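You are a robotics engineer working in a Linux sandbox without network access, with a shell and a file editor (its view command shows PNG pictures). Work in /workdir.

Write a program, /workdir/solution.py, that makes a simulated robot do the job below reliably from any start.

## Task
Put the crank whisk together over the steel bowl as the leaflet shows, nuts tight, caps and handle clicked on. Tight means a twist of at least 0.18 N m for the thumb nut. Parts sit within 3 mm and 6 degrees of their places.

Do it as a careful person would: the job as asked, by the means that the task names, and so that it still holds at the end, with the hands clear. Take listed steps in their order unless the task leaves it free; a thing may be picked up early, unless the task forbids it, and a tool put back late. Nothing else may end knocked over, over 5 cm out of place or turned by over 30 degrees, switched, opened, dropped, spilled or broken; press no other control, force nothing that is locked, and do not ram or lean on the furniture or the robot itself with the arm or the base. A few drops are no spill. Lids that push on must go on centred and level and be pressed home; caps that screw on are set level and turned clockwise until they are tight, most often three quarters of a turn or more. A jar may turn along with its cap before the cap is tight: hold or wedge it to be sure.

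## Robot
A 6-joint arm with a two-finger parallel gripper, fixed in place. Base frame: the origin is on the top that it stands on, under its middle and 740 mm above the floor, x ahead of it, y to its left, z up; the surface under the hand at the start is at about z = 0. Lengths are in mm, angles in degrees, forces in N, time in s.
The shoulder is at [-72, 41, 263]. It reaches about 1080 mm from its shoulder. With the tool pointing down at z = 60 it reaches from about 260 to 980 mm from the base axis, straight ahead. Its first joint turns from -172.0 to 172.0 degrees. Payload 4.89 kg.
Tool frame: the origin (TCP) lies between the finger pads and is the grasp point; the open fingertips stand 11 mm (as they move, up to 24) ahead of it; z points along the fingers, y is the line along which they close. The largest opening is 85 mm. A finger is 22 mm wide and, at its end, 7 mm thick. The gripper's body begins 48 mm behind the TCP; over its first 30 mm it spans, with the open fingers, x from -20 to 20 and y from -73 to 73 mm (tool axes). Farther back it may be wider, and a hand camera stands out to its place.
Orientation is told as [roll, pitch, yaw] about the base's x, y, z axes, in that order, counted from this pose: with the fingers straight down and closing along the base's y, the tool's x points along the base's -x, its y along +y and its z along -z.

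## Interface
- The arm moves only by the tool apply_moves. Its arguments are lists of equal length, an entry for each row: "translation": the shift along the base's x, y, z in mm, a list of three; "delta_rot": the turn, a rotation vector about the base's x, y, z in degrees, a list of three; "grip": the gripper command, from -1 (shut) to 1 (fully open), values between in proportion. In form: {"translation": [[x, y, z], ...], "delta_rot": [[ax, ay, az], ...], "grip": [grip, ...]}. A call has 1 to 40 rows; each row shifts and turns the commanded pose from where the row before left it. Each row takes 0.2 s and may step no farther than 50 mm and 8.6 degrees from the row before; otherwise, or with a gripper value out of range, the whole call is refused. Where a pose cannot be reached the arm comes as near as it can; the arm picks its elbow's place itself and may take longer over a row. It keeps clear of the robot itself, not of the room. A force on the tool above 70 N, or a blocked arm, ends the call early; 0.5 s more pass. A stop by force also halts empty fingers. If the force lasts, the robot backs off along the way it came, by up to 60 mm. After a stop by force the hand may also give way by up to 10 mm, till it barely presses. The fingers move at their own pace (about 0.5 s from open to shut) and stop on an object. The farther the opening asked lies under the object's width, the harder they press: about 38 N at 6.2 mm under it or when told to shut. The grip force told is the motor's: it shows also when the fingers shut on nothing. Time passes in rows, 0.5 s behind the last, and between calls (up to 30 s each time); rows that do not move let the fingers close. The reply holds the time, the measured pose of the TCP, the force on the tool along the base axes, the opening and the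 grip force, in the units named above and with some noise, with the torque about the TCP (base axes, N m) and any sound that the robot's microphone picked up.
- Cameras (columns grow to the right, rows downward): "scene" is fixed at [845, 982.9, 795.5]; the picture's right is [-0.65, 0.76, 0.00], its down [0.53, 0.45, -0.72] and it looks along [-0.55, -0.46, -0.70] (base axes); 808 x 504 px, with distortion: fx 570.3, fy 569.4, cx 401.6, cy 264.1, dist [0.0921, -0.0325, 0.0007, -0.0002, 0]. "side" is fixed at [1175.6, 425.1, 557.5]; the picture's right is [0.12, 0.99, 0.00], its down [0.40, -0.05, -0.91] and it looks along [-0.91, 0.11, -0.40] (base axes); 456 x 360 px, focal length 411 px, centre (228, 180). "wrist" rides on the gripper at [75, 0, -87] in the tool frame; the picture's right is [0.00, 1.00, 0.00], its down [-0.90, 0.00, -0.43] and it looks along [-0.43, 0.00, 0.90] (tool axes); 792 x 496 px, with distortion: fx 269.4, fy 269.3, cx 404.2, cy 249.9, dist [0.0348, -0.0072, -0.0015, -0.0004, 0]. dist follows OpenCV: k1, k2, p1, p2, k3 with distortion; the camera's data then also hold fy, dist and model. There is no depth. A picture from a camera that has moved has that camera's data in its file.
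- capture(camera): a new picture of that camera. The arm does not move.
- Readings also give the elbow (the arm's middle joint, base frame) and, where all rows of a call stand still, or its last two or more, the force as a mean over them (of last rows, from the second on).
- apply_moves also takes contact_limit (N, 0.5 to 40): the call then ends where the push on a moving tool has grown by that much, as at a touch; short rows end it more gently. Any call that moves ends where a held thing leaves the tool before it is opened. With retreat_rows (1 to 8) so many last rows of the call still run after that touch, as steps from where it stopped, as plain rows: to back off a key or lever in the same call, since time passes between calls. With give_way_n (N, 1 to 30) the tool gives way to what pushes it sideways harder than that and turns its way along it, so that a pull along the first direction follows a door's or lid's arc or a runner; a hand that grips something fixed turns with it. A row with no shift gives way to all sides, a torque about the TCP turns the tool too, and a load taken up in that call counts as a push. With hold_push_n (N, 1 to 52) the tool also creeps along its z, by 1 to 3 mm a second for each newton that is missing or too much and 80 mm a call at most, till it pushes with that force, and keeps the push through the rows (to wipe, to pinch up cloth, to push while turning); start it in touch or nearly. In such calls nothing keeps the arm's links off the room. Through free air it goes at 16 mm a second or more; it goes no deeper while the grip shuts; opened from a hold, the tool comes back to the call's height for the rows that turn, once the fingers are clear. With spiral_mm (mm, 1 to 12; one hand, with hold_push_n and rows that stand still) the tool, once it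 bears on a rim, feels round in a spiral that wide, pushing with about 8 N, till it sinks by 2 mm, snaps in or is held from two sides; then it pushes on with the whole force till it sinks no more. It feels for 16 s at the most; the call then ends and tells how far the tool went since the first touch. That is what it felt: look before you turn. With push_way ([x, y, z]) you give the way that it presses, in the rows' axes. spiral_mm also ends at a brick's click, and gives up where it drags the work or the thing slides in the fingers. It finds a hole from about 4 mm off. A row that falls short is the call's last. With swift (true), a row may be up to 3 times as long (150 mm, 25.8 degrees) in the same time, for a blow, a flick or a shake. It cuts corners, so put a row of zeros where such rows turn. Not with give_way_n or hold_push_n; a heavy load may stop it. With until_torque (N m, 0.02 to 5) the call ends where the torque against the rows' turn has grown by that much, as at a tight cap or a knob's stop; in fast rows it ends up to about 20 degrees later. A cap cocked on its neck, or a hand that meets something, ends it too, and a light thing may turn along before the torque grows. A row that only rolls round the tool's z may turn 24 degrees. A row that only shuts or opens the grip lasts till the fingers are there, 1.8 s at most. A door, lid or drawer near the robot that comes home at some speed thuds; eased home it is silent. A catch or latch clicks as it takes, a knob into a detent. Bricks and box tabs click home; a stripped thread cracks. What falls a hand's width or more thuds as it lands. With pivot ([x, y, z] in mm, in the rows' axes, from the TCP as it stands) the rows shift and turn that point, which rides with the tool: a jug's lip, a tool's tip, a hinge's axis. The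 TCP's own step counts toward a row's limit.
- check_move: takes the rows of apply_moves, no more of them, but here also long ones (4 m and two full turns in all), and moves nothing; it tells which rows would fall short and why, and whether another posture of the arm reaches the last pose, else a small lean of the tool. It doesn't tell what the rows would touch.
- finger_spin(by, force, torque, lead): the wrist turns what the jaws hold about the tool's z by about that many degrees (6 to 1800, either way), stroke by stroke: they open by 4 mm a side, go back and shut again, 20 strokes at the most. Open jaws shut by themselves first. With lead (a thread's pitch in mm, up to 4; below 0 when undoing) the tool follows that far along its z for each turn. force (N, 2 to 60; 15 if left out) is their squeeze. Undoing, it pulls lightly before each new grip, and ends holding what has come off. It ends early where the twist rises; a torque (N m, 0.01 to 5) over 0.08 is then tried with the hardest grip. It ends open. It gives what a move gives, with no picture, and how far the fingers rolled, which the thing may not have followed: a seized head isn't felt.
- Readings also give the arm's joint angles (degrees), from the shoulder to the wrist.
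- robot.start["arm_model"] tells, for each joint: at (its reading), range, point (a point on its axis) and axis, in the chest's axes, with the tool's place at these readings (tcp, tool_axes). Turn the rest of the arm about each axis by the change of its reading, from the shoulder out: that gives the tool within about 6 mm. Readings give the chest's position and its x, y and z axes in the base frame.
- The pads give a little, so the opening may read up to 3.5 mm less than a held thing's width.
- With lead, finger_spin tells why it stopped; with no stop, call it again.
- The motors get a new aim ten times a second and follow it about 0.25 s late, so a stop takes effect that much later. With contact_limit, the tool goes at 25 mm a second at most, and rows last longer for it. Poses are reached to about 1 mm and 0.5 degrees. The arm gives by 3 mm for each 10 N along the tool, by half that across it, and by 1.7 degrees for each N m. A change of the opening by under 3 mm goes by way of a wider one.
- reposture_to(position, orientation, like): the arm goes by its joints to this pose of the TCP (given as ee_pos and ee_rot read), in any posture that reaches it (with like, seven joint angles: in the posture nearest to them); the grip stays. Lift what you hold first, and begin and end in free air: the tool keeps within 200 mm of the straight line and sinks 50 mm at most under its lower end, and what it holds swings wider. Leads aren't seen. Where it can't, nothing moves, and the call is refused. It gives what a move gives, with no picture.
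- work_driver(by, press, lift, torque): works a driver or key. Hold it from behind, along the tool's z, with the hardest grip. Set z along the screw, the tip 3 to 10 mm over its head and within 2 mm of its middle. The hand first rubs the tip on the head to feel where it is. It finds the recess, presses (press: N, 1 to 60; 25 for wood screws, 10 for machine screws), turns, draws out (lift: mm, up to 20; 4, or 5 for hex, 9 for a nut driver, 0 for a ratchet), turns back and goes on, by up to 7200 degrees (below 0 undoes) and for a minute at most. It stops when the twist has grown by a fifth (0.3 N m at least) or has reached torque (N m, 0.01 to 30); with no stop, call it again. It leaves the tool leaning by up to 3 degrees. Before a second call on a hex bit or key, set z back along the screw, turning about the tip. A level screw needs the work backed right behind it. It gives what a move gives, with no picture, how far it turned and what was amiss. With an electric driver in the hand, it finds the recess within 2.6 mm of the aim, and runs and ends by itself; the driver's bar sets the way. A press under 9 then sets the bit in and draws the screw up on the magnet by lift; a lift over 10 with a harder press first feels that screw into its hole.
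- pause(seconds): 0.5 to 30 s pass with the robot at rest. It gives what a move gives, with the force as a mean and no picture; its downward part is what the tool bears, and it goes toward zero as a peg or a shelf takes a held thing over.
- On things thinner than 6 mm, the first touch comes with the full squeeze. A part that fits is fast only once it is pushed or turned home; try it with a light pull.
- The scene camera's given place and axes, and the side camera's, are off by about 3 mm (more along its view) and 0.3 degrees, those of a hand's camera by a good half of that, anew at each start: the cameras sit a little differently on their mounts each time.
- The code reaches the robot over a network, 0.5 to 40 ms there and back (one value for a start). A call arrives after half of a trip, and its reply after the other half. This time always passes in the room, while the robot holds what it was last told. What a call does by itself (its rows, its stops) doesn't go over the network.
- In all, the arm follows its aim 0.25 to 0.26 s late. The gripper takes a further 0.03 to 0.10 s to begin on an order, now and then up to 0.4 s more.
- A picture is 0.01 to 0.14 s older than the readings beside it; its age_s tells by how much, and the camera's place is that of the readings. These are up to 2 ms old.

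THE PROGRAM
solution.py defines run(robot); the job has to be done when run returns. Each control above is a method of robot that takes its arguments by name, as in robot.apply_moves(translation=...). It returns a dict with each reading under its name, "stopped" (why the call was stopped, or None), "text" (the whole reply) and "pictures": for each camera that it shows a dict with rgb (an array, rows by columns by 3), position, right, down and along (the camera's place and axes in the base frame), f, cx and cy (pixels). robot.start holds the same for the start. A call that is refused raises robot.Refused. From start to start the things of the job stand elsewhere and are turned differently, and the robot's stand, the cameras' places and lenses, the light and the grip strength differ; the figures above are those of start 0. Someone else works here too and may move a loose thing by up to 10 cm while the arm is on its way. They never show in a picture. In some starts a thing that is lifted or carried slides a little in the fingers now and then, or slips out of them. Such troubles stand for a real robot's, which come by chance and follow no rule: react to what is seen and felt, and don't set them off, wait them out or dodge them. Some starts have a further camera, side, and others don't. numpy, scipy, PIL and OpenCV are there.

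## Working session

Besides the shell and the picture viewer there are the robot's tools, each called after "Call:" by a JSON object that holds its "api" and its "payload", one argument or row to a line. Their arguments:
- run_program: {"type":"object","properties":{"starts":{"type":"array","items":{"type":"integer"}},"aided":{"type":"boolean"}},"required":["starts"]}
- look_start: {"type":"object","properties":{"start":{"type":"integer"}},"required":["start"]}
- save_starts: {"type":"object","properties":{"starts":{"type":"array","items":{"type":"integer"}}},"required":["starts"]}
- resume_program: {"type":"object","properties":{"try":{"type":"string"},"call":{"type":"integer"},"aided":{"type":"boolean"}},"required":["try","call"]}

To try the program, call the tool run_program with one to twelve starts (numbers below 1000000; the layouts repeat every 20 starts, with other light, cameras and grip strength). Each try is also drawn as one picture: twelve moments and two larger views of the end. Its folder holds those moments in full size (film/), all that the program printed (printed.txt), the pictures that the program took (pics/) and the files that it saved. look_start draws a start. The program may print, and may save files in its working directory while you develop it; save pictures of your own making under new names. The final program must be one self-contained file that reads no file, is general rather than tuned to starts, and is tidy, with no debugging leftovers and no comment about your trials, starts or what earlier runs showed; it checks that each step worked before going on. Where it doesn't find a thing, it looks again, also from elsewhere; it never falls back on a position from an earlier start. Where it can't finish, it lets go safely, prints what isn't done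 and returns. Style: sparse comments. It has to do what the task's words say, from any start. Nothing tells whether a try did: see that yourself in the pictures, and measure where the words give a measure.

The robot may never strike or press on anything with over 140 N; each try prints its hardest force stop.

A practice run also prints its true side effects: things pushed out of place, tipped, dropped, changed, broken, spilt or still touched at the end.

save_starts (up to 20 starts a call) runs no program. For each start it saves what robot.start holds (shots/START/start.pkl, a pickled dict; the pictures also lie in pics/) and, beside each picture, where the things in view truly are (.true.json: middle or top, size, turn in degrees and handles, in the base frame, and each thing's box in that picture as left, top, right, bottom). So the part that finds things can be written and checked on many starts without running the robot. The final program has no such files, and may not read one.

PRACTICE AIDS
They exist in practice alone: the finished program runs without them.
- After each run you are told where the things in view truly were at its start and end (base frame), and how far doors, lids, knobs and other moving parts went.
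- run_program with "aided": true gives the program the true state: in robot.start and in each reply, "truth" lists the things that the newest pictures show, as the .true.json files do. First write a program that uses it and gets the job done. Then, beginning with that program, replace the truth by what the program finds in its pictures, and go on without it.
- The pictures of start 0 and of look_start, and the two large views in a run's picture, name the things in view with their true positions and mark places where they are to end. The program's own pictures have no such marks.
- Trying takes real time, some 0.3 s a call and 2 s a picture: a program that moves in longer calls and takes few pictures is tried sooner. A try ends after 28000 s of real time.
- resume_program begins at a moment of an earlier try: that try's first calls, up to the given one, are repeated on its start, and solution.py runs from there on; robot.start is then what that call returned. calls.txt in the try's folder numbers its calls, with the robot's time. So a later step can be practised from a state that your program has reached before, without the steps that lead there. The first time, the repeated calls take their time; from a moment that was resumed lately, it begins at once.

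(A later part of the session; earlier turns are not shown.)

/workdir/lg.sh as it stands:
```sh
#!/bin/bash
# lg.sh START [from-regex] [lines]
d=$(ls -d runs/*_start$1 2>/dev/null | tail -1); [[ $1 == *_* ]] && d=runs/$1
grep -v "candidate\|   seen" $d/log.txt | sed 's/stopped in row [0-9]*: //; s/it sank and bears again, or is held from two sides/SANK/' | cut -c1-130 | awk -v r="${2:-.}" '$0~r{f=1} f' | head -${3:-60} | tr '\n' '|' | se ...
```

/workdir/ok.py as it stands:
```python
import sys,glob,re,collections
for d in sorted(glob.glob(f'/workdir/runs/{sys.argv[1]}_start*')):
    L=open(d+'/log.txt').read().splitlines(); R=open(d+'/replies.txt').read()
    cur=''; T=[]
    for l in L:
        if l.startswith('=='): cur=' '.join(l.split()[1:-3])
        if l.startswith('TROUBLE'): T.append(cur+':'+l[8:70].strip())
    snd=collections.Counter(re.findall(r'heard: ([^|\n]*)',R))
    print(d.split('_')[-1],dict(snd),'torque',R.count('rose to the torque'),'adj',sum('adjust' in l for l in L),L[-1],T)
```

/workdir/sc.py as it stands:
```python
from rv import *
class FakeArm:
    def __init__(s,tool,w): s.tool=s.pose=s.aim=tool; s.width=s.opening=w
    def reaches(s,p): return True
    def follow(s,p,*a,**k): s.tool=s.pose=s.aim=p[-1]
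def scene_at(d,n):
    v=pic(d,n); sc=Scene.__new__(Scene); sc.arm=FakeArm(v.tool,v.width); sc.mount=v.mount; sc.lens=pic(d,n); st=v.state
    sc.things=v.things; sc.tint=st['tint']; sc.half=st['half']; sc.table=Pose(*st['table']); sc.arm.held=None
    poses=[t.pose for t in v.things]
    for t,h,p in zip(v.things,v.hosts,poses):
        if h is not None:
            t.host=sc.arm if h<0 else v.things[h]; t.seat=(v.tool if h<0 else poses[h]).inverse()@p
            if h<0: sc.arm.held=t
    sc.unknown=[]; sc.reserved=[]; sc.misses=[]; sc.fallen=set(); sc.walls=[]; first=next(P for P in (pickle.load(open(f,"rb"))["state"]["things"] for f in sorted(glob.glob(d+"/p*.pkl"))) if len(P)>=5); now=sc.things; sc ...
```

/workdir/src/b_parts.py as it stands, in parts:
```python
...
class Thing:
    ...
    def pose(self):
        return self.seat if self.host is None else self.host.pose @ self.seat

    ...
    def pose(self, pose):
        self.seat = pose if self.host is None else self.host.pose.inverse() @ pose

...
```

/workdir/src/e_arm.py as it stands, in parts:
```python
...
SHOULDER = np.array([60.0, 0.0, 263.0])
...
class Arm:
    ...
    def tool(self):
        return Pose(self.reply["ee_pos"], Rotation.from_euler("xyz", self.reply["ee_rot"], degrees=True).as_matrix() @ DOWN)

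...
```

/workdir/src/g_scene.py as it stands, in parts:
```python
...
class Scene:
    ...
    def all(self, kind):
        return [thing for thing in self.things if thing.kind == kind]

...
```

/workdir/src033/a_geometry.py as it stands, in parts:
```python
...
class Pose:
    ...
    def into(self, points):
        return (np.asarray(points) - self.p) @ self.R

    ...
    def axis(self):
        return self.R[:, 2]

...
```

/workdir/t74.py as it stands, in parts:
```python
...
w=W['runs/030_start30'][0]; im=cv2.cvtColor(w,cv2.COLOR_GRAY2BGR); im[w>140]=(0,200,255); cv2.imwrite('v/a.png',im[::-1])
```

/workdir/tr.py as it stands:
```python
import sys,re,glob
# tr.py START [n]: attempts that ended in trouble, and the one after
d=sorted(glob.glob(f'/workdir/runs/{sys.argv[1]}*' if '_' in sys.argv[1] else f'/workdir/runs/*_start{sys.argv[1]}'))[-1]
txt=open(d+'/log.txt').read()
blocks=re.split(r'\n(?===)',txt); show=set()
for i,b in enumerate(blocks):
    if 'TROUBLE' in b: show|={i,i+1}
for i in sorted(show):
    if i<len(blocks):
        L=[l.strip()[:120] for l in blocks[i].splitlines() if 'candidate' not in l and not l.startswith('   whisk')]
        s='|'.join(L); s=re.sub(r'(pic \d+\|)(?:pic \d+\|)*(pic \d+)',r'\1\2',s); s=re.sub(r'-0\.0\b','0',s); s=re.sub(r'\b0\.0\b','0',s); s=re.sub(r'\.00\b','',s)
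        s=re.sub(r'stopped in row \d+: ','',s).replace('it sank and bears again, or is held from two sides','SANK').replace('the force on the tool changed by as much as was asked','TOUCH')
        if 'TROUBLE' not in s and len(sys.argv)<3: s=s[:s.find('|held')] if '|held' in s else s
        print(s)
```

Call:
{"api": "run_program", "payload": {
  "starts": [53,58,55,57,0,1,2,4,6,7],
  "aided": true
}}

```text
start 53: the program ran to its end; ended at 1381 s after 702 calls; force stops 0; side effects: none; picture: runs/034_start53/film.png
truly, at the start (base frame, mm): whisk stand middle [176.0, 599.0, 79.0], turned -6.0 degrees; bowl ring middle [115.0, 777.0, 6.0], turned -67.0 degrees; footed steel bowl middle [445.0, 836.0, 52.0], turned -89.0 degrees; gear bridge middle [455.0, 562.0, 37.0], turned -84.0 degrees; spacer middle [486.0, 367.0, 20.0], turned 172.0 degrees; wire whisk middle [570.0, 257.0, 22.0], turned 111.0 degrees; small gear middle [192.0, 83.0, 9.0], turned 170.0 degrees; spacer middle [262.0, 123.0, 20.0], turned -172.0 degrees; wire whisk middle [364.0, 21.0, 22.0], turned -93.0 degrees; small gear middle [121.0, 321.0, 9.0], turned 88.0 degrees; crank gear middle [273.0, 430.0, 32.0], turned 87.0 degrees; sugar funnel middle [466.0, 115.0, 116.0], turned -87.0 degrees; thumb nut middle [227.0, 262.0, 8.0], turned 85.0 degrees; spindle cap middle [316.0, 177.0, 7.0], turned -139.0 degrees; thumb nut middle [542.0, 199.0, 8.0], turned 88.0 degrees; spindle cap middle [167.0, 237.0, 7.0], turned 47.0 degrees
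truly, at the end (base frame, mm): whisk stand middle [176.0, 598.0, 79.0], turned -6.0 degrees; bowl ring middle [175.0, 598.0, 24.0], turned -83.0 degrees; footed steel bowl middle [176.0, 599.0, 70.0], turned -135.0 degrees; gear bridge middle [179.0, 626.0, 169.0], turned -6.0 degrees; spacer middle [303.0, 586.0, 113.0], turned 118.0 degrees; wire whisk middle [219.0, 595.0, 111.0], turned -157.0 degrees; small gear middle [219.0, 595.0, 158.0], turned 155.0 degrees; spacer middle [48.0, 611.0, 113.0], turned -168.0 degrees; wire whisk middle [136.0, 603.0, 111.0], turned 9.0 degrees; small gear middle [136.0, 603.0, 158.0], turned 15.0 degrees; crank gear middle [192.0, 597.0, 181.0], turned -6.0 degrees; sugar funnel middle [183.0, 661.0, 148.0], turned 0.0 degrees; thumb nut middle [303.0, 585.0, 153.0], turned 89.0 degrees; spindle cap middle [136.0, 603.0, 175.0], turned -137.0 degrees; thumb nut middle [49.0, 611.0, 153.0], turned 177.0 degrees; spindle cap middle [219.0, 595.0, 175.0], turned 20.0 degrees

start 58: the program ran to its end; ended at 1429 s after 677 calls; force stops 0; side effects: none; picture: runs/034_start58/film.png
truly, at the start (base frame, mm): whisk stand middle [455.0, 59.0, 79.0], turned 70.0 degrees; bowl ring middle [164.0, 252.0, 6.0], turned 14.0 degrees; footed steel bowl middle [71.0, 500.0, 52.0], turned -32.0 degrees; gear bridge middle [412.0, 409.0, 37.0], turned 2.0 degrees; spacer middle [506.0, 285.0, 20.0], turned -18.0 degrees; wire whisk middle [864.0, 190.0, 22.0], turned -8.0 degrees; small gear middle [908.0, 162.0, 9.0], turned -127.0 degrees; spacer middle [963.0, 237.0, 20.0], turned -164.0 degrees; wire whisk middle [826.0, 232.0, 22.0], turned 175.0 degrees; small gear middle [660.0, 145.0, 9.0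], turned -101.0 degrees; crank gear middle [731.0, 11.0, 32.0], turned -106.0 degrees; sugar funnel middle [855.0, 414.0, 116.0], turned 3.0 degrees; thumb nut middle [902.0, 252.0, 8.0], turned 149.0 degrees; spindle cap middle [776.0, 245.0, 7.0], turned 135.0 degrees; thumb nut middle [836.0, 77.0, 8.0], turned 8.0 degrees; spindle cap middle [549.0, 266.0, 7.0], turned 171.0 degrees
truly, at the end (base frame, mm): whisk stand middle [454.0, 60.0, 79.0], turned 70.0 degrees; bowl ring middle [452.0, 60.0, 24.0], turned -36.0 degrees; footed steel bowl middle [453.0, 60.0, 70.0], turned -112.0 degrees; gear bridge middle [480.0, 51.0, 170.0], turned -110.0 degrees; spacer middle [498.0, 180.0, 113.0], turned 62.0 degrees; wire whisk middle [469.0, 100.0, 111.0], turned -69.0 degrees; small gear middle [469.0, 99.0, 158.0], turned -67.0 degrees; spacer middle [410.0, -60.0, 113.0], turned 117.0 degrees; wire whisk middle [440.0, 20.0, 111.0], turned 155.0 degrees; small gear middle [440.0, 20.0, 158.0], turned 22.0 degrees; crank gear middle [449.0, 46.0, 181.0], turned -109.0 degrees; sugar funnel middle [515.0, 38.0, 149.0], turned -39.0 degrees; thumb nut middle [410.0, -61.0, 153.0], turned 73.0 degrees; spindle cap middle [469.0, 100.0, 175.0], turned 175.0 degrees; thumb nut middle [497.0, 180.0, 153.0], turned -58.0 degrees; spindle cap middle [440.0, 20.0, 175.0], turned -69.0 degrees

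start 55: the program ran to its end; ended at 1424 s after 718 calls; force stops 0; side effects: none; picture: runs/034_start55/film.png
truly, at the start (base frame, mm): whisk stand middle [142.0, -324.0, 79.0], turned -166.0 degrees; bowl ring middle [211.0, -76.0, 6.0], turned -80.0 degrees; footed steel bowl middle [478.0, -17.0, 52.0], turned 173.0 degrees; gear bridge middle [447.0, -330.0, 37.0], turned -98.0 degrees; spacer middle [27.0, -616.0, 20.0], turned -123.0 degrees; wire whisk middle [311.0, -721.0, 22.0], turned -175.0 degrees; small gear middle [46.0, -497.0, 9.0], turned 39.0 degrees; spacer middle [109.0, -730.0, 20.0], turned 174.0 degrees; wire whisk middle [257.0, -843.0, 22.0], turned -5.0 degrees; small gear middle [83.0, -574.0, 9.0], turned -94.0 degrees; crank gear middle [44.0, -768.0, 32.0], turned 99.0 degrees; sugar funnel middle [437.0, -765.0, 116.0], turned -107.0 degrees; thumb nut middle [286.0, -488.0, 8.0], turned 87.0 degrees; spindle cap middle [254.0, -558.0, 7.0], turned -145.0 degrees; thumb nut middle [224.0, -704.0, 8.0], turned -140.0 degrees; spindle cap middle [302.0, -571.0, 7.0], turned 109.0 degrees
truly, at the end (base frame, mm): whisk stand middle [236.0, -294.0, 79.0], turned -167.0 degrees; bowl ring middle [237.0, -293.0, 24.0], turned -128.0 degrees; footed steel bowl middle [236.0, -294.0, 70.0], turned 65.0 degrees; gear bridge middle [243.0, -320.0, 169.0], turned -167.0 degrees; spacer middle [111.0, -322.0, 113.0], turned 158.0 degrees; wire whisk middle [278.0, -284.0, 111.0], turned 124.0 degrees; small gear middle [196.0, -303.0, 158.0], turned -27.0 degrees; spacer middle [361.0, -264.0, 113.0], turned -74.0 degrees; wire whisk middle [196.0, -303.0, 111.0], turned 166.0 degrees; small gear middle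 [278.0, -285.0, 158.0], turned 9.0 degrees; crank gear middle [222.0, -297.0, 181.0], turned -168.0 degrees; sugar funnel middle [251.0, -357.0, 148.0], turned -115.0 degrees; thumb nut middle [361.0, -265.0, 153.0], turned 30.0 degrees; spindle cap middle [196.0, -303.0, 175.0], turned 148.0 degrees; thumb nut middle [111.0, -322.0, 153.0], turned 119.0 degrees; spindle cap middle [278.0, -284.0, 175.0], turned 121.0 degrees

start 57: the program ran to its end; ended at 1470 s after 698 calls; force stops 0; side effects: none; picture: runs/034_start57/film.png
truly, at the start (base frame, mm): whisk stand middle [427.0, 236.0, 79.0], turned 1.0 degrees; bowl ring middle [158.0, 190.0, 6.0], turned -16.0 degrees; footed steel bowl middle [89.0, 396.0, 52.0], turned -8.0 degrees; gear bridge middle [433.0, 424.0, 37.0], turned 0.0 degrees; spacer middle [629.0, -9.0, 20.0], turned -95.0 degrees; wire whisk middle [809.0, 342.0, 26.0], turned 133.0 degrees; small gear middle [827.0, -57.0, 9.0], turned -98.0 degrees; spacer middle [930.0, 368.0, 20.0], turned 125.0 degrees; wire whisk middle [683.0, -62.0, 23.0], turned 123.0 degrees; small gear middle [663.0, 148.0, 9.0], turned 103.0 degrees; crank gear middle [828.0, 152.0, 32.0], turned -134.0 degrees; sugar funnel middle [822.0, 412.0, 116.0], turned 1.0 degrees; thumb nut middle [743.0, 215.0, 8.0], turned 156.0 degrees; spindle cap middle [698.0, -2.0, 7.0], turned 103.0 degrees; thumb nut middle [678.0, 294.0, 8.0], turned 106.0 degrees; spindle cap middle [842.0, 321.0, 7.0], turned -180.0 degrees
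truly, at the end (base frame, mm): whisk stand middle [426.0, 235.0, 79.0], turned 1.0 degrees; bowl ring middle [428.0, 234.0, 27.0], turned -79.0 degrees; footed steel bowl middle [426.0, 234.0, 71.0], turned -63.0 degrees; gear bridge middle [425.0, 263.0, 170.0], turned 1.0 degrees; spacer middle [299.0, 232.0, 113.0], turned -45.0 degrees; wire whisk middle [468.0, 237.0, 111.0], turned 158.0 degrees; small gear middle [468.0, 237.0, 158.0], turned -95.0 degrees; spacer middle [554.0, 238.0, 113.0], turned -135.0 degrees; wire whisk middle [384.0, 235.0, 111.0], turned 169.0 degrees; small gear middle [384.0, 235.0, 158.0], turned 95.0 degrees; crank gear middle [440.0, 236.0, 181.0], turned 1.0 degrees; sugar funnel middle [424.0, 299.0, 149.0], turned 62.0 degrees; thumb nut middle [298.0, 232.0, 153.0], turned 119.0 degrees; spindle cap middle [384.0, 235.0, 175.0], turned 174.0 degrees; thumb nut middle [554.0, 238.0, 153.0], turned 33.0 degrees; spindle cap middle [468.0, 237.0, 175.0], turned 101.0 degrees

start 0: the program ran to its end; ended at 1474 s after 699 calls; force stops 0; side effects: none; picture: runs/034_start0/film.png
truly, at the start (base frame, mm): whisk stand middle [121.0, 401.0, 79.0], turned 154.0 degrees; bowl ring middle [-64.0, 214.0, 6.0], turned 73.0 degrees; footed steel bowl middle [-244.0, 371.0, 52.0], turned 45.0 degrees; gear bridge middle [-39.0, 614.0, 37.0], turned -137.0 degrees; spacer middle [373.0, 611.0, 20.0], turned -81.0 degrees; wire whisk middle [290.0, 931.0, 64.0], turned 105.0 degrees; small gear middle [468.0, 806.0, 9.0], turned -117.0 degrees; spacer middle [229.0, 706.0, 20.0], turned -165.0 degrees; wire whisk middle [279.0, 566.0, 22.0], turned -30.0 degrees; small gear middle [225.0, 968.0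, 9.0], turned 141.0 degrees; crank gear middle [123.0, 908.0, 32.0], turned 35.0 degrees; sugar funnel middle [233.0, 877.0, 116.0], turned 45.0 degrees; thumb nut middle [427.0, 398.0, 8.0], turned 140.0 degrees; spindle cap middle [267.0, 761.0, 7.0], turned -104.0 degrees; thumb nut middle [198.0, 609.0, 8.0], turned 144.0 degrees; spindle cap middle [272.0, 629.0, 7.0], turned 9.0 degrees
truly, at the end (base frame, mm): whisk stand middle [120.0, 400.0, 79.0], turned 153.0 degrees; bowl ring middle [121.0, 400.0, 24.0], turned -29.0 degrees; footed steel bowl middle [120.0, 401.0, 70.0], turned -56.0 degrees; gear bridge middle [132.0, 424.0, 169.0], turned -27.0 degrees; spacer middle [234.0, 343.0, 113.0], turned -111.0 degrees; wire whisk middle [156.0, 382.0, 111.0], turned -151.0 degrees; small gear middle [82.0, 420.0, 158.0], turned -28.0 degrees; spacer middle [6.0, 458.0, 113.0], turned -148.0 degrees; wire whisk middle [82.0, 420.0, 111.0], turned -85.0 degrees; small gear middle [232.0, 998.0, 9.0], turned -141.0 degrees; crank gear middle [387.0, 530.0, 32.0], turned -122.0 degrees; sugar funnel middle [-311.0, 356.0, 32.0], turned 86.0 degrees; thumb nut middle [234.0, 342.0, 153.0], turned 136.0 degrees; spindle cap middle [267.0, 761.0, 7.0], turned -104.0 degrees; thumb nut middle [6.0, 457.0, 153.0], turned 176.0 degrees; spindle cap middle [272.0, 629.0, 7.0], turned 9.0 degrees
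Stopped, as the gear could not be built in: no way to take it. Not built in: gear, cap, cap, funnel, crank, handle, blue cap.

start 1: the program ran to its end; ended at 1266 s after 527 calls; force stops 0; side effects: none; picture: runs/034_start1/film.png
truly, at the start (base frame, mm): whisk stand middle [381.0, 290.0, 79.0], turned 4.0 degrees; bowl ring middle [129.0, 258.0, 6.0], turned -16.0 degrees; footed steel bowl middle [-3.0, 488.0, 52.0], turned -82.0 degrees; gear bridge middle [406.0, 442.0, 37.0], turned 0.0 degrees; spacer middle [650.0, 277.0, 20.0], turned 160.0 degrees; wire whisk middle [801.0, 324.0, 22.0], turned -142.0 degrees; small gear middle [839.0, 535.0, 9.0], turned -117.0 degrees; spacer middle [657.0, 331.0, 20.0], turned -90.0 degrees; wire whisk middle [798.0, 219.0, 22.0], turned -115.0 degrees; small gear middle [588.0, 288.0, 9.0], turned 159.0 degrees; crank gear middle [767.0, 193.0, 32.0], turned 47.0 degrees; sugar funnel middle [785.0, 455.0, 116.0], turned 0.0 degrees; thumb nut middle [715.0, 542.0, 8.0], turned 179.0 degrees; spindle cap middle [592.0, 197.0, 7.0], turned -68.0 degrees; thumb nut middle [610.0, 376.0, 8.0], turned -114.0 degrees; spindle cap middle [874.0, 329.0, 7.0], turned 29.0 degrees
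truly, at the end (base frame, mm): whisk stand middle [381.0, 289.0, 79.0], turned 4.0 degrees; bowl ring middle [381.0, 288.0, 24.0], turned -13.0 degrees; footed steel bowl middle [380.0, 288.0, 70.0], turned -153.0 degrees; gear bridge middle [379.0, 316.0, 169.0], turned 4.0 degrees; wire whisk middle [340.0, 285.0, 111.0], turned -135.0 degrees; small gear middle [839.0, 535.0, 9.0], turned -117.0 degrees; spacer middle [508.0, 297.0, 113.0], turned -168.0 degrees; wire whisk middle [445.0, 272.0, 150.0], turned -145.0 degrees; small gear middle [588.0, 288.0, 9.0], turned 159.0 degrees; crank gear middle [767.0, 192.0, 32.0], turned 46.0 degrees; sugar funnel middle [785.0, 455.0, 116.0], turned 0.0 degrees; thumb nut middle [509.0, 297.0, 153.0], turned 173.0 degrees; spindle cap middle [592.0, 197.0, 7.0], turned -68.0 degrees; thumb nut middle [253.0, 281.0, 153.0], turned -42.0 degrees; spindle cap middle [874.0, 329.0, 7.0], turned 29.0 degrees; axle cap middle [509.0, 102.0, 8.0], turned -19.0 degrees
Stopped, as the whisk is not to be found. Not built in: whisk, gear, gear, cap, cap, funnel, crank, handle, blue cap.

start 2: the program ran to its end; ended at 1102 s after 501 calls; force stops 0; side effects: none; picture: runs/034_start2/film.png
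truly, at the start (base frame, mm): whisk stand middle [383.0, -97.0, 79.0], turned 58.0 degrees; bowl ring middle [213.0, 101.0, 6.0], turned -71.0 degrees; footed steel bowl middle [381.0, 300.0, 52.0], turned 44.0 degrees; gear bridge middle [592.0, 49.0, 37.0], turned -43.0 degrees; spacer middle [648.0, -159.0, 20.0], turned -173.0 degrees; wire whisk middle [597.0, -169.0, 22.0], turned 148.0 degrees; small gear middle [944.0, -116.0, 9.0], turned 112.0 degrees; spacer middle [667.0, -432.0, 20.0], turned -135.0 degrees; wire whisk middle [850.0, -284.0, 26.0], turned 9.0 degrees; small gear middle [750.0, -463.0, 9.0], turned 92.0 degrees; crank gear middle [656.0, -264.0, 32.0], turned -14.0 degrees; sugar funnel middle [865.0, -236.0, 116.0], turned -40.0 degrees; thumb nut middle [675.0, -516.0, 8.0], turned -35.0 degrees; spindle cap middle [701.0, -399.0, 7.0], turned 125.0 degrees; thumb nut middle [921.0, -403.0, 8.0], turned -130.0 degrees; spindle cap middle [415.0, -418.0, 7.0], turned -74.0 degrees
truly, at the end (base frame, mm): whisk stand middle [382.0, -96.0, 79.0], turned 58.0 degrees; bowl ring middle [383.0, -97.0, 24.0], turned -128.0 degrees; footed steel bowl middle [382.0, -96.0, 70.0], turned -62.0 degrees; gear bridge middle [405.0, -111.0, 169.0], turned -122.0 degrees; spacer middle [450.0, 12.0, 113.0], turned -130.0 degrees; wire whisk middle [404.0, -61.0, 111.0], turned -43.0 degrees; small gear middle [360.0, -134.0, 158.0], turned 16.0 degrees; spacer middle [315.0, -205.0, 113.0], turned 98.0 degrees; wire whisk middle [360.0, -133.0, 111.0], turned 13.0 degrees; small gear middle [404.0, -61.0, 158.0], turned 24.0 degrees; crank gear middle [656.0, -264.0, 32.0], turned -14.0 degrees; sugar funnel middle [865.0, -236.0, 116.0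], turned -40.0 degrees; thumb nut middle [314.0, -205.0, 153.0], turned -77.0 degrees; spindle cap middle [701.0, -399.0, 7.0], turned 125.0 degrees; thumb nut middle [450.0, 12.0, 153.0], turned -154.0 degrees; spindle cap middle [415.0, -418.0, 7.0], turned -74.0 degrees
Stopped, as the test ends here. Not built in: cap, cap, funnel, crank, handle, blue cap.

start 4: the program ran to its end; ended at 1229 s after 572 calls; force stops 0; side effects: none; picture: runs/034_start4/film.png
truly, at the start (base frame, mm): whisk stand middle [470.0, -59.0, 79.0], turned -49.0 degrees; bowl ring middle [279.0, 97.0, 6.0], turned -43.0 degrees; footed steel bowl middle [336.0, 368.0, 52.0], turned -116.0 degrees; gear bridge middle [576.0, 72.0, 37.0], turned -51.0 degrees; spacer middle [861.0, -372.0, 20.0], turned -75.0 degrees; wire whisk middle [903.0, -66.0, 22.0], turned -51.0 degrees; small gear middle [543.0, -512.0, 9.0], turned 74.0 degrees; spacer middle [961.0, -314.0, 20.0], turned 38.0 degrees; wire whisk middle [438.0, -349.0, 22.0], turned 31.0 degrees; small gear middle [775.0, -44.0, 9.0], turned -45.0 degrees; crank gear middle [643.0, -367.0, 32.0], turned 39.0 degrees; sugar funnel middle [868.0, -244.0, 116.0], turned -45.0 degrees; thumb nut middle [622.0, -236.0, 8.0], turned 106.0 degrees; spindle cap middle [424.0, -339.0, 7.0], turned 136.0 degrees; thumb nut middle [415.0, -260.0, 8.0], turned 164.0 degrees; spindle cap middle [393.0, -202.0, 7.0], turned 115.0 degrees
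truly, at the end (base frame, mm): whisk stand middle [469.0, -59.0, 79.0], turned -49.0 degrees; bowl ring middle [469.0, -59.0, 24.0], turned -31.0 degrees; footed steel bowl middle [469.0, -58.0, 70.0], turned 171.0 degrees; gear bridge middle [489.0, -40.0, 169.0], turned -48.0 degrees; spacer middle [554.0, -155.0, 113.0], turned -50.0 degrees; wire whisk middle [496.0, -91.0, 111.0], turned -56.0 degrees; small gear middle [442.0, -27.0, 158.0], turned 53.0 degrees; spacer middle [385.0, 37.0, 113.0], turned -156.0 degrees; wire whisk middle [442.0, -27.0, 111.0], turned 162.0 degrees; small gear middle [496.0, -91.0, 158.0], turned -130.0 degrees; crank gear middle [643.0, -367.0, 32.0], turned 39.0 degrees; sugar funnel middle [516.0, -17.0, 148.0], turned 12.0 degrees; thumb nut middle [554.0, -155.0, 153.0], turned 58.0 degrees; spindle cap middle [442.0, -27.0, 175.0], turned 163.0 degrees; thumb nut middle [384.0, 37.0, 153.0], turned -150.0 degrees; spindle cap middle [496.0, -91.0, 175.0], turned 21.0 degrees
Stopped, as the test ends here. Not built in: crank, handle, blue cap.

start 6: the program ran to its end; ended at 1241 s after 568 calls; force stops 0; side effects: none; picture: runs/034_start6/film.png
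truly, at the start (base frame, mm): whisk stand middle [462.0, -146.0, 79.0], turned -39.0 degrees; bowl ring middle [205.0, -40.0, 6.0], turned -55.0 degrees; footed steel bowl middle [358.0, 185.0, 52.0], turned -47.0 degrees; gear bridge middle [570.0, 0.0, 37.0], turned -42.0 degrees; spacer middle [441.0, -447.0, 20.0], turned -13.0 degrees; wire whisk middle [623.0, -479.0, 22.0], turned -45.0 degrees; small gear middle [687.0, -333.0, 9.0], turned -29.0 degrees; spacer middle [869.0, -487.0, 20.0], turned -32.0 degrees; wire whisk middle [780.0, -172.0, 64.0], turned -43.0 degrees; small gear middle [759.0, -359.0, 9.0], turned -2.0 degrees; crank gear middle [646.0, -278.0, 32.0], turned -122.0 degrees; sugar funnel middle [874.0, -286.0, 116.0], turned -30.0 degrees; thumb nut middle [767.0, -609.0, 8.0], turned -154.0 degrees; spindle cap middle [511.0, -365.0, 7.0], turned -96.0 degrees; thumb nut middle [476.0, -406.0, 8.0], turned 123.0 degrees; spindle cap middle [768.0, -440.0, 7.0], turned -113.0 degrees
truly, at the end (base frame, mm): whisk stand middle [462.0, -146.0, 79.0], turned -39.0 degrees; bowl ring middle [462.0, -145.0, 24.0], turned -63.0 degrees; footed steel bowl middle [463.0, -145.0, 70.0], turned -93.0 degrees; gear bridge middle [480.0, -125.0, 169.0], turned -39.0 degrees; spacer middle [561.0, -227.0, 113.0], turned 73.0 degrees; wire whisk middle [430.0, -119.0, 111.0], turned 21.0 degrees; small gear middle [430.0, -119.0, 158.0], turned -52.0 degrees; spacer middle [364.0, -65.0, 113.0], turned 94.0 degrees; wire whisk middle [496.0, -173.0, 111.0], turned 116.0 degrees; small gear middle [496.0, -173.0, 158.0], turned -77.0 degrees; crank gear middle [474.0, -155.0, 181.0], turned -40.0 degrees; sugar funnel middle [504.0, -96.0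, 148.0], turned 35.0 degrees; thumb nut middle [363.0, -65.0, 153.0], turned -25.0 degrees; spindle cap middle [496.0, -173.0, 175.0], turned -90.0 degrees; thumb nut middle [561.0, -227.0, 153.0], turned -170.0 degrees; spindle cap middle [430.0, -119.0, 175.0], turned -108.0 degrees
Stopped, as the test ends here. Not built in: handle, blue cap.

start 7: the program ran to its end; ended at 1572 s after 805 calls; force stops 0; side effects: none; picture: runs/034_start7/film.png
truly, at the start (base frame, mm): whisk stand middle [475.0, -142.0, 79.0], turned -45.0 degrees; bowl ring middle [221.0, -21.0, 6.0], turned -70.0 degrees; footed steel bowl middle [334.0, 196.0, 52.0], turned -44.0 degrees; gear bridge middle [579.0, -11.0, 37.0], turned -51.0 degrees; spacer middle [830.0, -159.0, 20.0], turned 58.0 degrees; wire whisk middle [982.0, -312.0, 22.0], turned 41.0 degrees; small gear middle [556.0, -602.0, 9.0], turned -154.0 degrees; spacer middle [782.0, -504.0, 20.0], turned 29.0 degrees; wire whisk middle [906.0, -243.0, 25.0], turned 160.0 degrees; small gear middle [554.0, -397.0, 9.0], turned 113.0 degrees; crank gear middle [705.0, -274.0, 32.0], turned -45.0 degrees; sugar funnel middle [859.0, -302.0, 116.0], turned -46.0 degrees; thumb nut middle [698.0, -435.0, 8.0], turned -171.0 degrees; spindle cap middle [672.0, -626.0, 7.0], turned 71.0 degrees; thumb nut middle [472.0, -306.0, 8.0], turned 31.0 degrees; spindle cap middle [799.0, -364.0, 7.0], turned 179.0 degrees
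truly, at the end (base frame, mm): whisk stand middle [475.0, -142.0, 79.0], turned -45.0 degrees; bowl ring middle [474.0, -141.0, 24.0], turned -110.0 degrees; footed steel bowl middle [475.0, -141.0, 70.0], turned -85.0 degrees; gear bridge middle [494.0, -123.0, 169.0], turned -45.0 degrees; spacer middle [384.0, -51.0, 113.0], turned 160.0 degrees; wire whisk middle [504.0, -172.0, 111.0], turned 158.0 degrees; small gear middle [445.0, -113.0, 158.0], turned -124.0 degrees; spacer middle [566.0, -232.0, 113.0], turned 35.0 degrees; wire whisk middle [445.0, -113.0, 111.0], turned -124.0 degrees; small gear middle [504.0, -172.0, 158.0], turned 151.0 degrees; crank gear middle [486.0, -153.0, 181.0], turned -44.0 degrees; sugar funnel middle [520.0, -98.0, 148.0], turned 26.0 degrees; thumb nut middle [565.0, -232.0, 153.0], turned 170.0 degrees; spindle cap middle [445.0, -113.0, 175.0], turned 91.0 degrees; thumb nut middle [384.0, -51.0, 153.0], turned -78.0 degrees; spindle cap middle [504.0, -172.0, 175.0], turned 90.0 degrees
```

```bash
cd /workdir; python3 ok.py 034; ./lg.sh 034_start57 "== ring" 60 | cut -c1-1500; echo; python3 tr.py 034_start1 | cut -c1-1200; echo; python3 tr.py 034_start0 | cut -c1-500 | head -14
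```

```text
start0 {} torque 2 adj 3 END 1463.80 362.71 301 MB ['ring:no way there', 'gear:it is caught', 'gear:the grasp missed', 'gear:no way to take it', 'gear:no way to take it', 'gear:no way to take it', 'gear:no way to take it', 'gear:no way to take it', 'gear:no way to take it', 'gear:no way to take it', 'gear:no way to take it', 'gear:no way to take it', 'gear:no way to take it']
start1 {} torque 2 adj 2 END 1234.60 469.47 348 MB ['nut:the nut slipped out of the fingers', 'whisk:test drop', 'whisk:the whisk slipped out of the fingers']
start2 {} torque 2 adj 4 END 1100.20 142.35 301 MB ['whisk:it is not where it was']
start4 {'snap': 2} torque 2 adj 3 END 1226.70 175.93 301 MB ['whisk:test drop', 'whisk:it is not where it was']
start53 {'snap': 4} torque 2 adj 5 END 1379.00 181.73 295 MB ['whisk:the whisk slipped out of the fingers']
start55 {'snap': 4} torque 2 adj 5 END 1421.80 214.74 306 MB []
start57 {'snap': 4} torque 2 adj 6 END 1468.00 219.62 293 MB []
start58 {'snap': 4} torque 2 adj 5 END 1426.70 198.23 299 MB ['bowl:it does not go in', 'funnel:the funnel slipped out of the fingers']
start6 {'snap': 2} torque 2 adj 3 END 1238.70 176.73 295 MB ['whisk:test drop']
start7 {'snap': 4} torque 2 adj 5 END 1569.50 280.11 302 MB ['whisk:the whisk slipped out of the fingers', 'funnel:test drop']
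== ring 0 139.30 48.22|pic 22|pic 23|pic 24|pic 25|measure stand [-0.1 0.2 0] [0 0 -0.1] 0.75 4|plan ring 0 15 12 30 6.23 ([0 0 40.0])|pic 26|confirm [157.5 190.2 0] [0 -0.2 0] 0.75|width 11.30 12|pic 27|held [-1.2 0 -0.3] 0.54|way -1.62|pic 28|in hand 0.32 0.41|swung [0.7 -0.2 0.9] 0.26 0.82|at [-0.5 0.1 2.9] [-0.9 -1.7 1.4]|at [-0.3 -0.1 1.2] [-1.2 -1.1 5.7]|pic 29|share 1|pic 30|pic 31|pic 32|measure ring [0.8 1.0 4.0] [0 0 79.2] 0.58 3|pic 33|pic 34|pic 35|examine ring [427.7 237.3 21.9] 4 0.68|askew 3.14 [0.1 -0.1 -0.9] 0.84|adjust ring [0.8 0.9 21.0] -2.51
== bowl 0 222 94.29|plan bowl 0 12 2 38 1.22 ([0 0 40.0])|pic 36|confirm [89.9 395.8 0] [0.2 0.4 0] 0.94|width 4.50 2|pic 37|hangs 0.54 0.51 0.59|held [-1.6 0 0] 0.30|pic 38|in hand 3.27 0.53|at [0.5 0.7 5.2] [-2.0 1.0 2.3]|at [0.3 0.8 4.8] [-2.5 2.2 3.0]|felt [-2.7 -7.0 3.6] [-0.5 4.9 2.7]|pic 39|in hand 5.12 0.34|swung [3.6 -1.8 3.2] 3.30 0.41|pic 40|in hand -5.21 0.35|swung [3.4 5.1 -3.7] 0.64 0.29|at [0.2 0.6 16.1] [0.4 1.1 2.2]|at [0.2 0.5 15.8] [-0.4 -0.2 2.0]|! call 72 SANK|felt [-1.7 -8.3 7.0] [0 -0.3 -0.5]|at [-1.7 -8.0 5.7] [-0.5 1.7 2.3]|felt [-2.1 -3.4 3.6] [-0.4 -0.4 1.6]|at [-2.0 -3.4 3.6] [-0.5 0 3.2]|pic 41|share 1|pic 42|pic 43|

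== nut 0 367.80 93.68|plan nut 0 8 28 46 3.01 ([0 0 40.0])|pic 53|confirm [714.8 541.8 0] [-0.3 -0.6 0] 0.79|width 30.20 28|pic 54|held [-0.1 0 0] 0.77|! call 123 the held thing left the tool|TROUBLE the nut slipped out of the fingers
== nut 1 391 98.57|pic 55|pic 57|gone ()|pic 58|pic 60|examine nut [708.0 425.3 112.0] 0 0.66|plan nut 0 0 28 46 3.52 ([0 0 70.0])|pic 61|confirm [708.4 425.2 112.0] [0.4 -0.1 0] 0.87|width 29.90 28|pic 62
== whisk 0 809.70 117.54|pic 73|pic 75|measure bridge [0.2 -1.0 0] [0 0 0] 0.91 3|plan whisk 85 45 9 27 5.18 ([0 0 70.0])|pic 76|confirm [819.1 298.2 24.6] [-1.1 1.3 0] 0.69|width 9.20 9|pic 77|held [-1.7 0 1.4] 0.82|TEST DROP whisk 85 60|pic 78|in hand -0.08 0.82|TROUBLE test drop
== whisk 1 848.60 126.63|pic 79|pic 81|gone ()|pic 82|pic 84|plan whisk 85 45 9 27 3.32 ([0 0 70.0])|pic 85|confirm [743.1 0 24.6] [0.7 0.2 0] 0.86|width 9.30 9|pic 86
== whisk 0 933 141.30|plan whisk 84.95 60 9 27 6.36 ([7.0 12.1 12.0] [7.0 12.1 70.0])|pic 89|confirm [765.7 227.6 25.7] [-0.2 0.1 0] 0.81|width 7.90 9|pic 90|held [0.4 0 -0.2] 0.63|pic 91|in hand -9.64 0.17|at [0.4 -0.1 97.1] [0.6 0.7 3.8]|at [0.4 -0.1 97.0] [0.2 0.6 4.1]|! call 233 the held thing left the tool|TROUBLE the whisk slipped out of the fingers
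== whisk 1 989.80 147.78|pic 92|pic 94|measure whisk [0 0 26.9] [0 0 0] 0.22 3|pic 95|pic 97|gone ()|pic 98|pic 101|gone ()|pic 102|pic 105|way None|pic 106|way None|way None|way None|way None|pic 107|pic 113|gone ()|pic 114|pic 118|way None|way None|way None|way None|way None|pic 119|pic 121|STOPPED Traceback (most recent call last):|File "solution.py", line 2240, in run|job.assemble()|~~~~~~~~~~~~^^|File "solution.py", line 1796, in assemble|whisks = [self.install("whisk", bridge, Pose([side * SPINDLE, 0, 12])) for side in (-1, 1)]|~~~~~~~~~~~~^^^^^^^^^^^^^^^^^^^^^^^^^^^^^^^^^^^^^^^^^^^^^^^^|File "solution.py", line 1820, in install|thing = self.fetch(kind, host.pose @ seat)|File "solution.py", line 1913, in fetch|plan, direct = self.next_move(self.scene.loose(kind), goal, moved)|~~~~~~~~~~~~~~~~^^^^^^|File "solution.py", line 1450, in loose|raise Missing(f"the {kind} is not to be found")|<run_path>.Missing: the whisk is not to be found||END 1234.60 469.47 348 MB

== ring 0 174.30 79.56|pic 30|pic 33|measure stand [0 0 0] [0 0 0] 0.59 4|plan ring 0 0 12 30 5.61 ([0 0 40.0])|way 6.53|short: would fall short: row 7 (row 7: the arm would meet the robot's body; short by 5.0 mm and 3.0 degrees; another pos|TROUBLE no way there
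== ring 1 197 96.40|plan ring 0 0 12 30 5.70 ([0 0 40.0])|way 6.53|pic 34|confirm [-64.3 213.6 0] [0.1 -0.2 0] 0.71|width 11.40 12|pic 35
== gear 0 986.90 155.77|pic 89|pic 91|measure whisk [-0.7 0.6 0] [0 0 0] 0.58 3|plan crank 0 30 21.50 39.50 8.21 ([0 0 40.0])|pic 92|confirm [110.8 899.7 0] [-0.1 0.1 0] 0.46|width 21.90 21.50|pic 93|held [-0.1 0 0] 0.48|pic 94|in hand -3.19 0.43|pic 95|confirm [394.4 542.4 0] [-0.1 -0.4 0] 0.50|plan gear 0 35.53 27 37 31.21 ([-12.1 7.0 12.0] [-12.1 7.0 70.0])|pic 96|confirm [224.8 968.0 0] [-0.8 -0.4 0] 0.69|width 21.40 27|pic 97|held [-3.3 0 1.9] 0.26|! call 248 TOUCH|! call 249 TOUCH|TROUBLE 
== gear 1 1068.90 179.24|plan funnel 0 0 58 76 1.33 ([0 0 70.0])|pic 98|confirm [232.9 875.5 84.0] [-0.8 -1.0 0] 0.73|width 58 58|pic 99|held [-1.6 0 0] 0.77|TEST DROP funnel 180 25|no way to drop|pic 100|in hand -0.18 0.63|pic 101|confirm [-310.3 355.5 0] [1.0 -1.2 0] 0.60|plan gear 0.10 29.39 27 37 25.92 ([0 0 40.0])|pic 102|confirm [221.2 969.6 3.5] [1.4 -1.4 0] 0.63|width 0 27|TROUBLE the grasp missed
== gear 2 1132.20 193.32|pic 103|pic 105|gone ()|pic 106|pic 108|examine gear [231.7 997.9 0] 0 0.61|pic 109|pic 111|gone ()|pic 112|pic 114|examine gear [231.7 997.8 0] 0 0.64|TROUBLE no way to take it
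== gear 3 1185.70 221.46|pic 115|pic 117|gone ()|pic 118|pic 120|examine gear [231.4 998.0 0] 0 0.77|TROUBLE no way to take it
== gear 4 1218.20 238.86|pic 121|pic 123|gone ()|pic 124|pic 126|examine gear [231.8 998.0 0] 0 0.73|TROUBLE no way to take it
== gear 5 1249.40 253.85|pic 127|pic 129|gone ()|pic 130|pic 132|examine gear [231.7 998.1 0] 0 0.71|TROUBLE no way to take it
== gear 6 1280.50 270.06|pic 133|pic 135|gone ()|pic 136|pic 138|examine gear [231.8 998.3 0] 0 0.68|TROUBLE no way to take it
== gear 7 1311 286.22|pic 139|pic 141|gone ()|pic 142|pic 144|examine gear [231.5 997.8 0] 0 0.74|TROUBLE no way to take it
== gear 8 1341.50 301.85|pic 145|pic 147|gone ()|pic 148|pic 150|examine gear [231.6 997.8 0] 0 0.58|askew 1.80 [0.1 -0.4 0.1] 0.60|TROUBLE no way to take it
== gear 9 1372.30 318.48|pic 151|pic 153|gone ()|pic 154|pic 156|examine gear [231.3 997.9 0] 0 0.71|TROUBLE no way to take it
== gear 10 1405 335.50|pic 157|pic 159|gone ()|pic 160|pic 162|examine gear [231.4 998.2 0] 0 0.62|TROUBLE no way to take it
== gear 11 1436.40 349.73|pic 163|pic 165|gone ()|pic 166|pic 168|examine gear [231.5 997.7 0] 0 0.73|TROUBLE no way to take it|STOPPED Traceback (most recent call last):|File "solution.py", line 2240, in run|job.assemble()|~~~~~~~~~~~~^^|File "solution.py", line 1798, in assemble|self.install("gear", whisk, Pose(4 * Z))|~~~~~~~~~~~~^^^^^^^^^^^^^^^^^^^^^^^^^^^^|File "solution.py", line 1829, in install|raise Trouble(f"the {kind} could not be built in: {reason}")|<run_path>.Trouble: the gear coul
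```

```bash
cd /workdir; for r in 025_start0 027_start0 030_start20 031_start40; do echo "# $r"; awk '/^== gear/{f=1} /^== cap/{f=0} f' runs/$r/log.txt | grep -E "^==|plan|confirm|width|TROUBLE" | cut -c1-100 | tr '\n' '|' | sed 's/| */|/g; s/\.00//g' | cut -c1-900; echo; done; python3 rv.py 034_start0 3 0.58 - 96 97 102 106 107 108
```

```text
# 025_start0
== gear 0 959.50 146.42|plan gear 0 0 27 45 3.52 ([0.0 0.0 70.0])|confirm [467.6 805.2 0.0] [-0.3 -0.7 0.0] 0.66|width 27 27|== gear 0 1009.80 155.17|plan funnel 0 0 58 76 1.30 ([0.0 0.0 70.0])|confirm [232.8 875.5 84.0] [-0.1 -1.3 0.0] 0.76|width 58 58|confirm [481.1 539.4 0.0] [-1.0 -1.2 0.0] 0.94|plan crank 0 30 21.50 39.50 8.14 ([0.0 0.0 70.0])|confirm [109.9 899.3 0.0] [-0.7 -0.0 0.0] 0.44|width 22 21.50|confirm [-231.8 378.4 0.0] [1.3 -1.0 0.0] 0.47|plan gear 0 35.53 27 37 29.91 ([-12.1 7.0 12.0] [-12.1 7.0 70.0])|confirm [224.5 967.8 0.0] [-0.6 -0.5 0.0] 0.50|width 21.50 27|confirm [435.0 390.2 0.0] [0.5 -2.7 0.0] 0.54|plan gear 0 0 27 45 3.12 ([0.0 0.0 70.0])|confirm [434.8 389.4 0.0] [-0.2 -0.8 0.0] 0.62|width 26.60 27|

# 027_start0

# 030_start20
== gear 0 883.80 122.39|plan gear 0 0 27 45 3.55 ([0.0 0.0 40.0])|confirm [467.4 805.6 0.0] [-0.4 -0.0 0.0] 0.69|width 26.70 27|== gear 0 932.40 129.17|plan gear 0 29.39 27 37 30.57 ([-14.0 0.0 12.0] [-14.0 0.0 70.0])|confirm [224.8 968.0 0.0] [-0.3 -0.4 0.0] 0.57|width 23.20 27|confirm [426.3 373.1 0.0] [1.6 -1.3 0.0] 0.72|plan gear 0 0 27 45 3.14 ([0.0 0.0 40.0])|confirm [426.2 372.7 0.0] [-0.1 -0.4 0.0] 0.60|width 26 27|

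# 031_start40
== gear 0 959.60 152.84|plan gear 0 0 27 45 3.55 ([0.0 0.0 40.0])|confirm [467.5 805.8 0.0] [-0.0 -0.1 0.0] 0.64|width 26.90 27|== gear 0 1010 162.08|plan crank 0 30 21.50 39.50 7.98 ([0.0 0.0 40.0])|confirm [110.8 900.0 0.0] [0.5 0.4 0.0] 0.47|width 22.30 21.50|confirm [404.1 536.8 0.0] [0.6 -0.5 0.0] 0.51|plan gear 0 35.53 27 37 31.35 ([-12.1 7.0 12.0] [-12.1 7.0 70.0])|confirm [225.2 967.8 0.0] [0.1 -0.9 0.0] 0.61|width 22 27|confirm [566.7 509.0 0.0] [-0.8 2.9 0.0] 0.70|plan gear 0 0 27 45 3.35 ([0.0 0.0 40.0])|confirm [566.4 509.2 0.0] [-0.3 0.2 0.0] 0.61|width 27 27|
```

View /workdir/v/a.png

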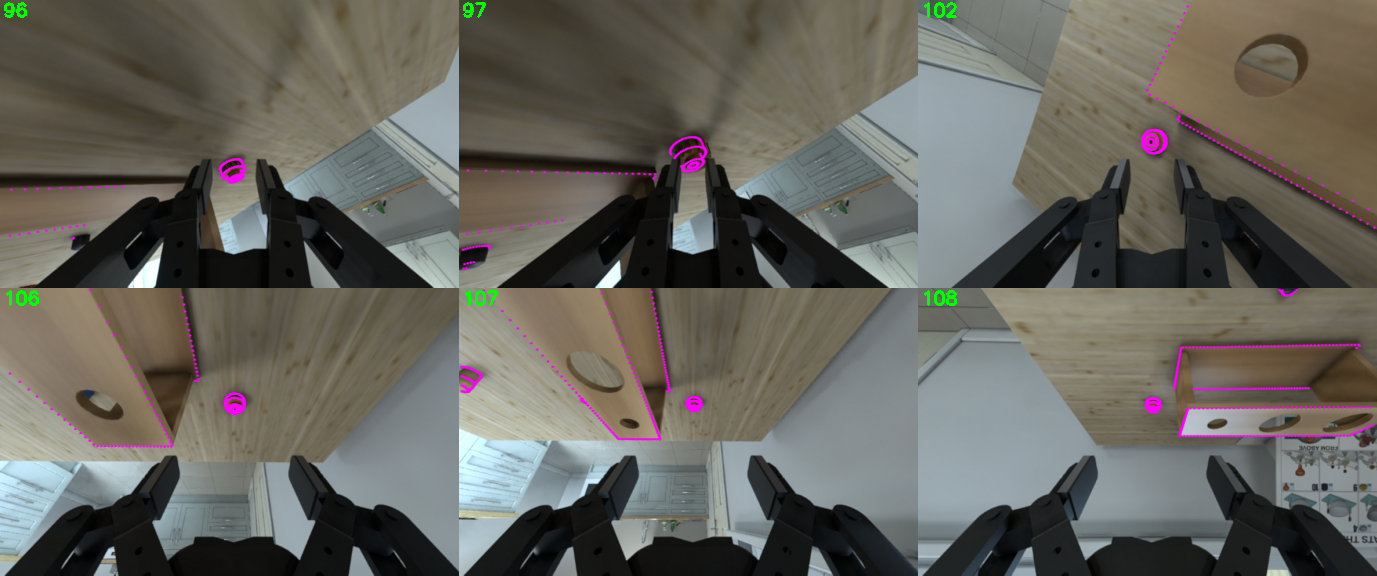

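```bash
cd /workdir; awk '$1>=241 && $1<=252' runs/034_start0/replies.txt | sed 's/| ft_torque.*grip_width/w/; s/| gripper_force.*joint angles/q/; s/| elbow.*stopped/ STOP/; s/| elbow.*//' | cut -c1-230; cat > t79.py <<'E'
from sc import *
for d,n in (('runs/034_start0',96),('runs/034_start0',166)):
    sc,v=scene_at(d,n); r=sc.all('rack')[0]; g=min(sc.all('gear'),key=lambda t:-t.pose.p[1])
    print(r.pose.p,r.pose.yaw,'gear in rack axes',r.pose.into(g.pose.p), 'shoulder', r.pose.into(SHOULDER), 'tool',r.pose.into(v.tool.p), v.tool.axis@r.pose.R)
    print([ (t.kind,r.pose.into(t.pose.p).round()) for t in sc.things if t.kind in('leaflet',)], [(r.pose.into(w.pose.p).round(),w.half) for w in sc.walls])
E
python3 t79.py; grep -h -A3 '"rack\|rack' shots/0/pics/*scene.true.json | head -20
```

```text
241 time_s: 1044.2 | ee_pos: [397.7, 548.3, 41.5] | ee_rot: [0.0, 30.0, 58.3] | force: [0.3, -0.7, 0.3] | mean force: [-0.13, 0.31, 0.46] w: 40.0 q: [48.3, 53.1, 0.0, 70.6, 94.1, 95.0, -8.7] 
242 time_s: 1046.5 | ee_pos: [414.6, 576.7, 97.6] | ee_rot: [0.0, 30.0, 58.3] | force: [-0.4, -0.1, -0.3] w: 40.0 q: [48.7, 53.5, 0.0, 60.5, 84.3, 94.8, -8.3] 
243 time_s: 1056.4 | ee_pos: [155.7, 960.7, 49.7] | ee_rot: [22.9, -27.8, -16.2] | force: [0.1, -0.4, -0.4] w: 36.8 q: [83.4, 81.8, 0.0, 24.8, 127.6, 119.2, 88.3] 
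244 time_s: 1060.6 | ee_pos: [215.9, 961.3, 33.7] | ee_rot: [22.8, -27.8, -16.1] | force: [0.0, 0.2, 0.7] w: 36.8 q: [79.5, 84.3, 0.0, 22.4, 129.6, 117.8, 84.2] 
245 time_s: 1061.3 | ee_pos: [218.5, 962.3, 34.1] | ee_rot: [22.6, -28.2, -16.5] | force: [0.0, 0.2, -0.7] w: 36.8 q: [79.5, 85.2, 0.0, 20.3, 128.0, 118.3, 84.5] 
246 time_s: 1062.0 | ee_pos: [218.0, 961.1, 33.7] | ee_rot: [22.8, -27.8, -16.1] | force: [0.1, -0.7, 0.3] w: 36.8 q: [79.4, 84.3, 0.0, 22.5, 129.7, 117.7, 84.1] 
247 time_s: 1063.0 | ee_pos: [217.9, 961.8, 36.3] | ee_rot: [22.9, -27.9, -16.2] | force: [-0.1, -0.8, 3.1] | mean force: [0.03, -0.25, 2.64] w: 21.4 q: [79.4, 84.3, 0.0, 22.2, 129.5, 117.8, 84.1] 
248 time_s: 1064.5 | ee_pos: [213.2, 963.3, 39.6] | ee_rot: [22.9, -28.0, -16.2] | force: [-0.8, -1.2, 2.9] w: 16.6 q: [79.8, 84.4, 0.0, 21.4, 128.6, 118.0, 84.4]  STOP in row 3: the force on the tool changed by as much as was ask
249 time_s: 1065.7 | ee_pos: [212.9, 963.8, 39.5] | ee_rot: [22.9, -28.0, -16.2] | force: [-0.1, 0.1, 3.6] w: 16.6 q: [79.8, 84.6, 0.0, 20.9, 128.4, 118.1, 84.5]  STOP in row 2: the force on the tool changed by as much as was aske
250 time_s: 1066.6 | ee_pos: [213.0, 963.7, 38.4] | ee_rot: [22.9, -28.0, -16.2] | force: [-0.3, 0.2, -0.3] | mean force: [0.06, -0.11, 0.85] w: 37.4 q: [79.8, 84.7, 0.0, 20.9, 128.4, 118.1, 84.5] 
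251 time_s: 1068.9 | ee_pos: [162.9, 955.3, 77.2] | ee_rot: [22.9, -28.0, -16.2] | force: [0.3, 0.2, -0.4] w: 37.4 q: [82.9, 78.0, 0.0, 28.8, 128.1, 119.3, 87.7] 
252 time_s: 1080.2 | ee_pos: [234.6, 877.7, 215.6] | ee_rot: [-0.1, 0.1, 75.0] | force: [0.1, -0.7, -0.5] w: 76.6 q: [70.2, 68.3, 0.0, 16.2, 84.4, 90.1, -4.8] 
[177.78 820.85   0.  ] 44.973120474903816 gear in rack axes [138.02  70.62   0.  ] shoulder [-663.48 -497.45  263.  ] tool [ 83.22 114.54  49.7 ] [ 0.55 -0.19 -0.81]
[('leaflet', array([-320.,  101.,    0.]))] [(array([-327.,  442.,  700.]), array([1500.,  165.,  800.])), (array([-1170.,  -133.,   700.]), array([ 165., 1500.,  800.]))]
[177.78 820.85   0.  ] 44.973120474903816 gear in rack axes [163.09  87.13   0.  ] shoulder [-663.48 -497.45  263.  ] tool [112.36  85.85 141.3 ] [ 0.42 -0.01 -0.91]
[('leaflet', array([-320.,  101.,    0.]))] [(array([-327.,  442.,  700.]), array([1500.,  165.,  800.])), (array([-1170.,  -133.,   700.]), array([ 165., 1500.,  800.]))]
```

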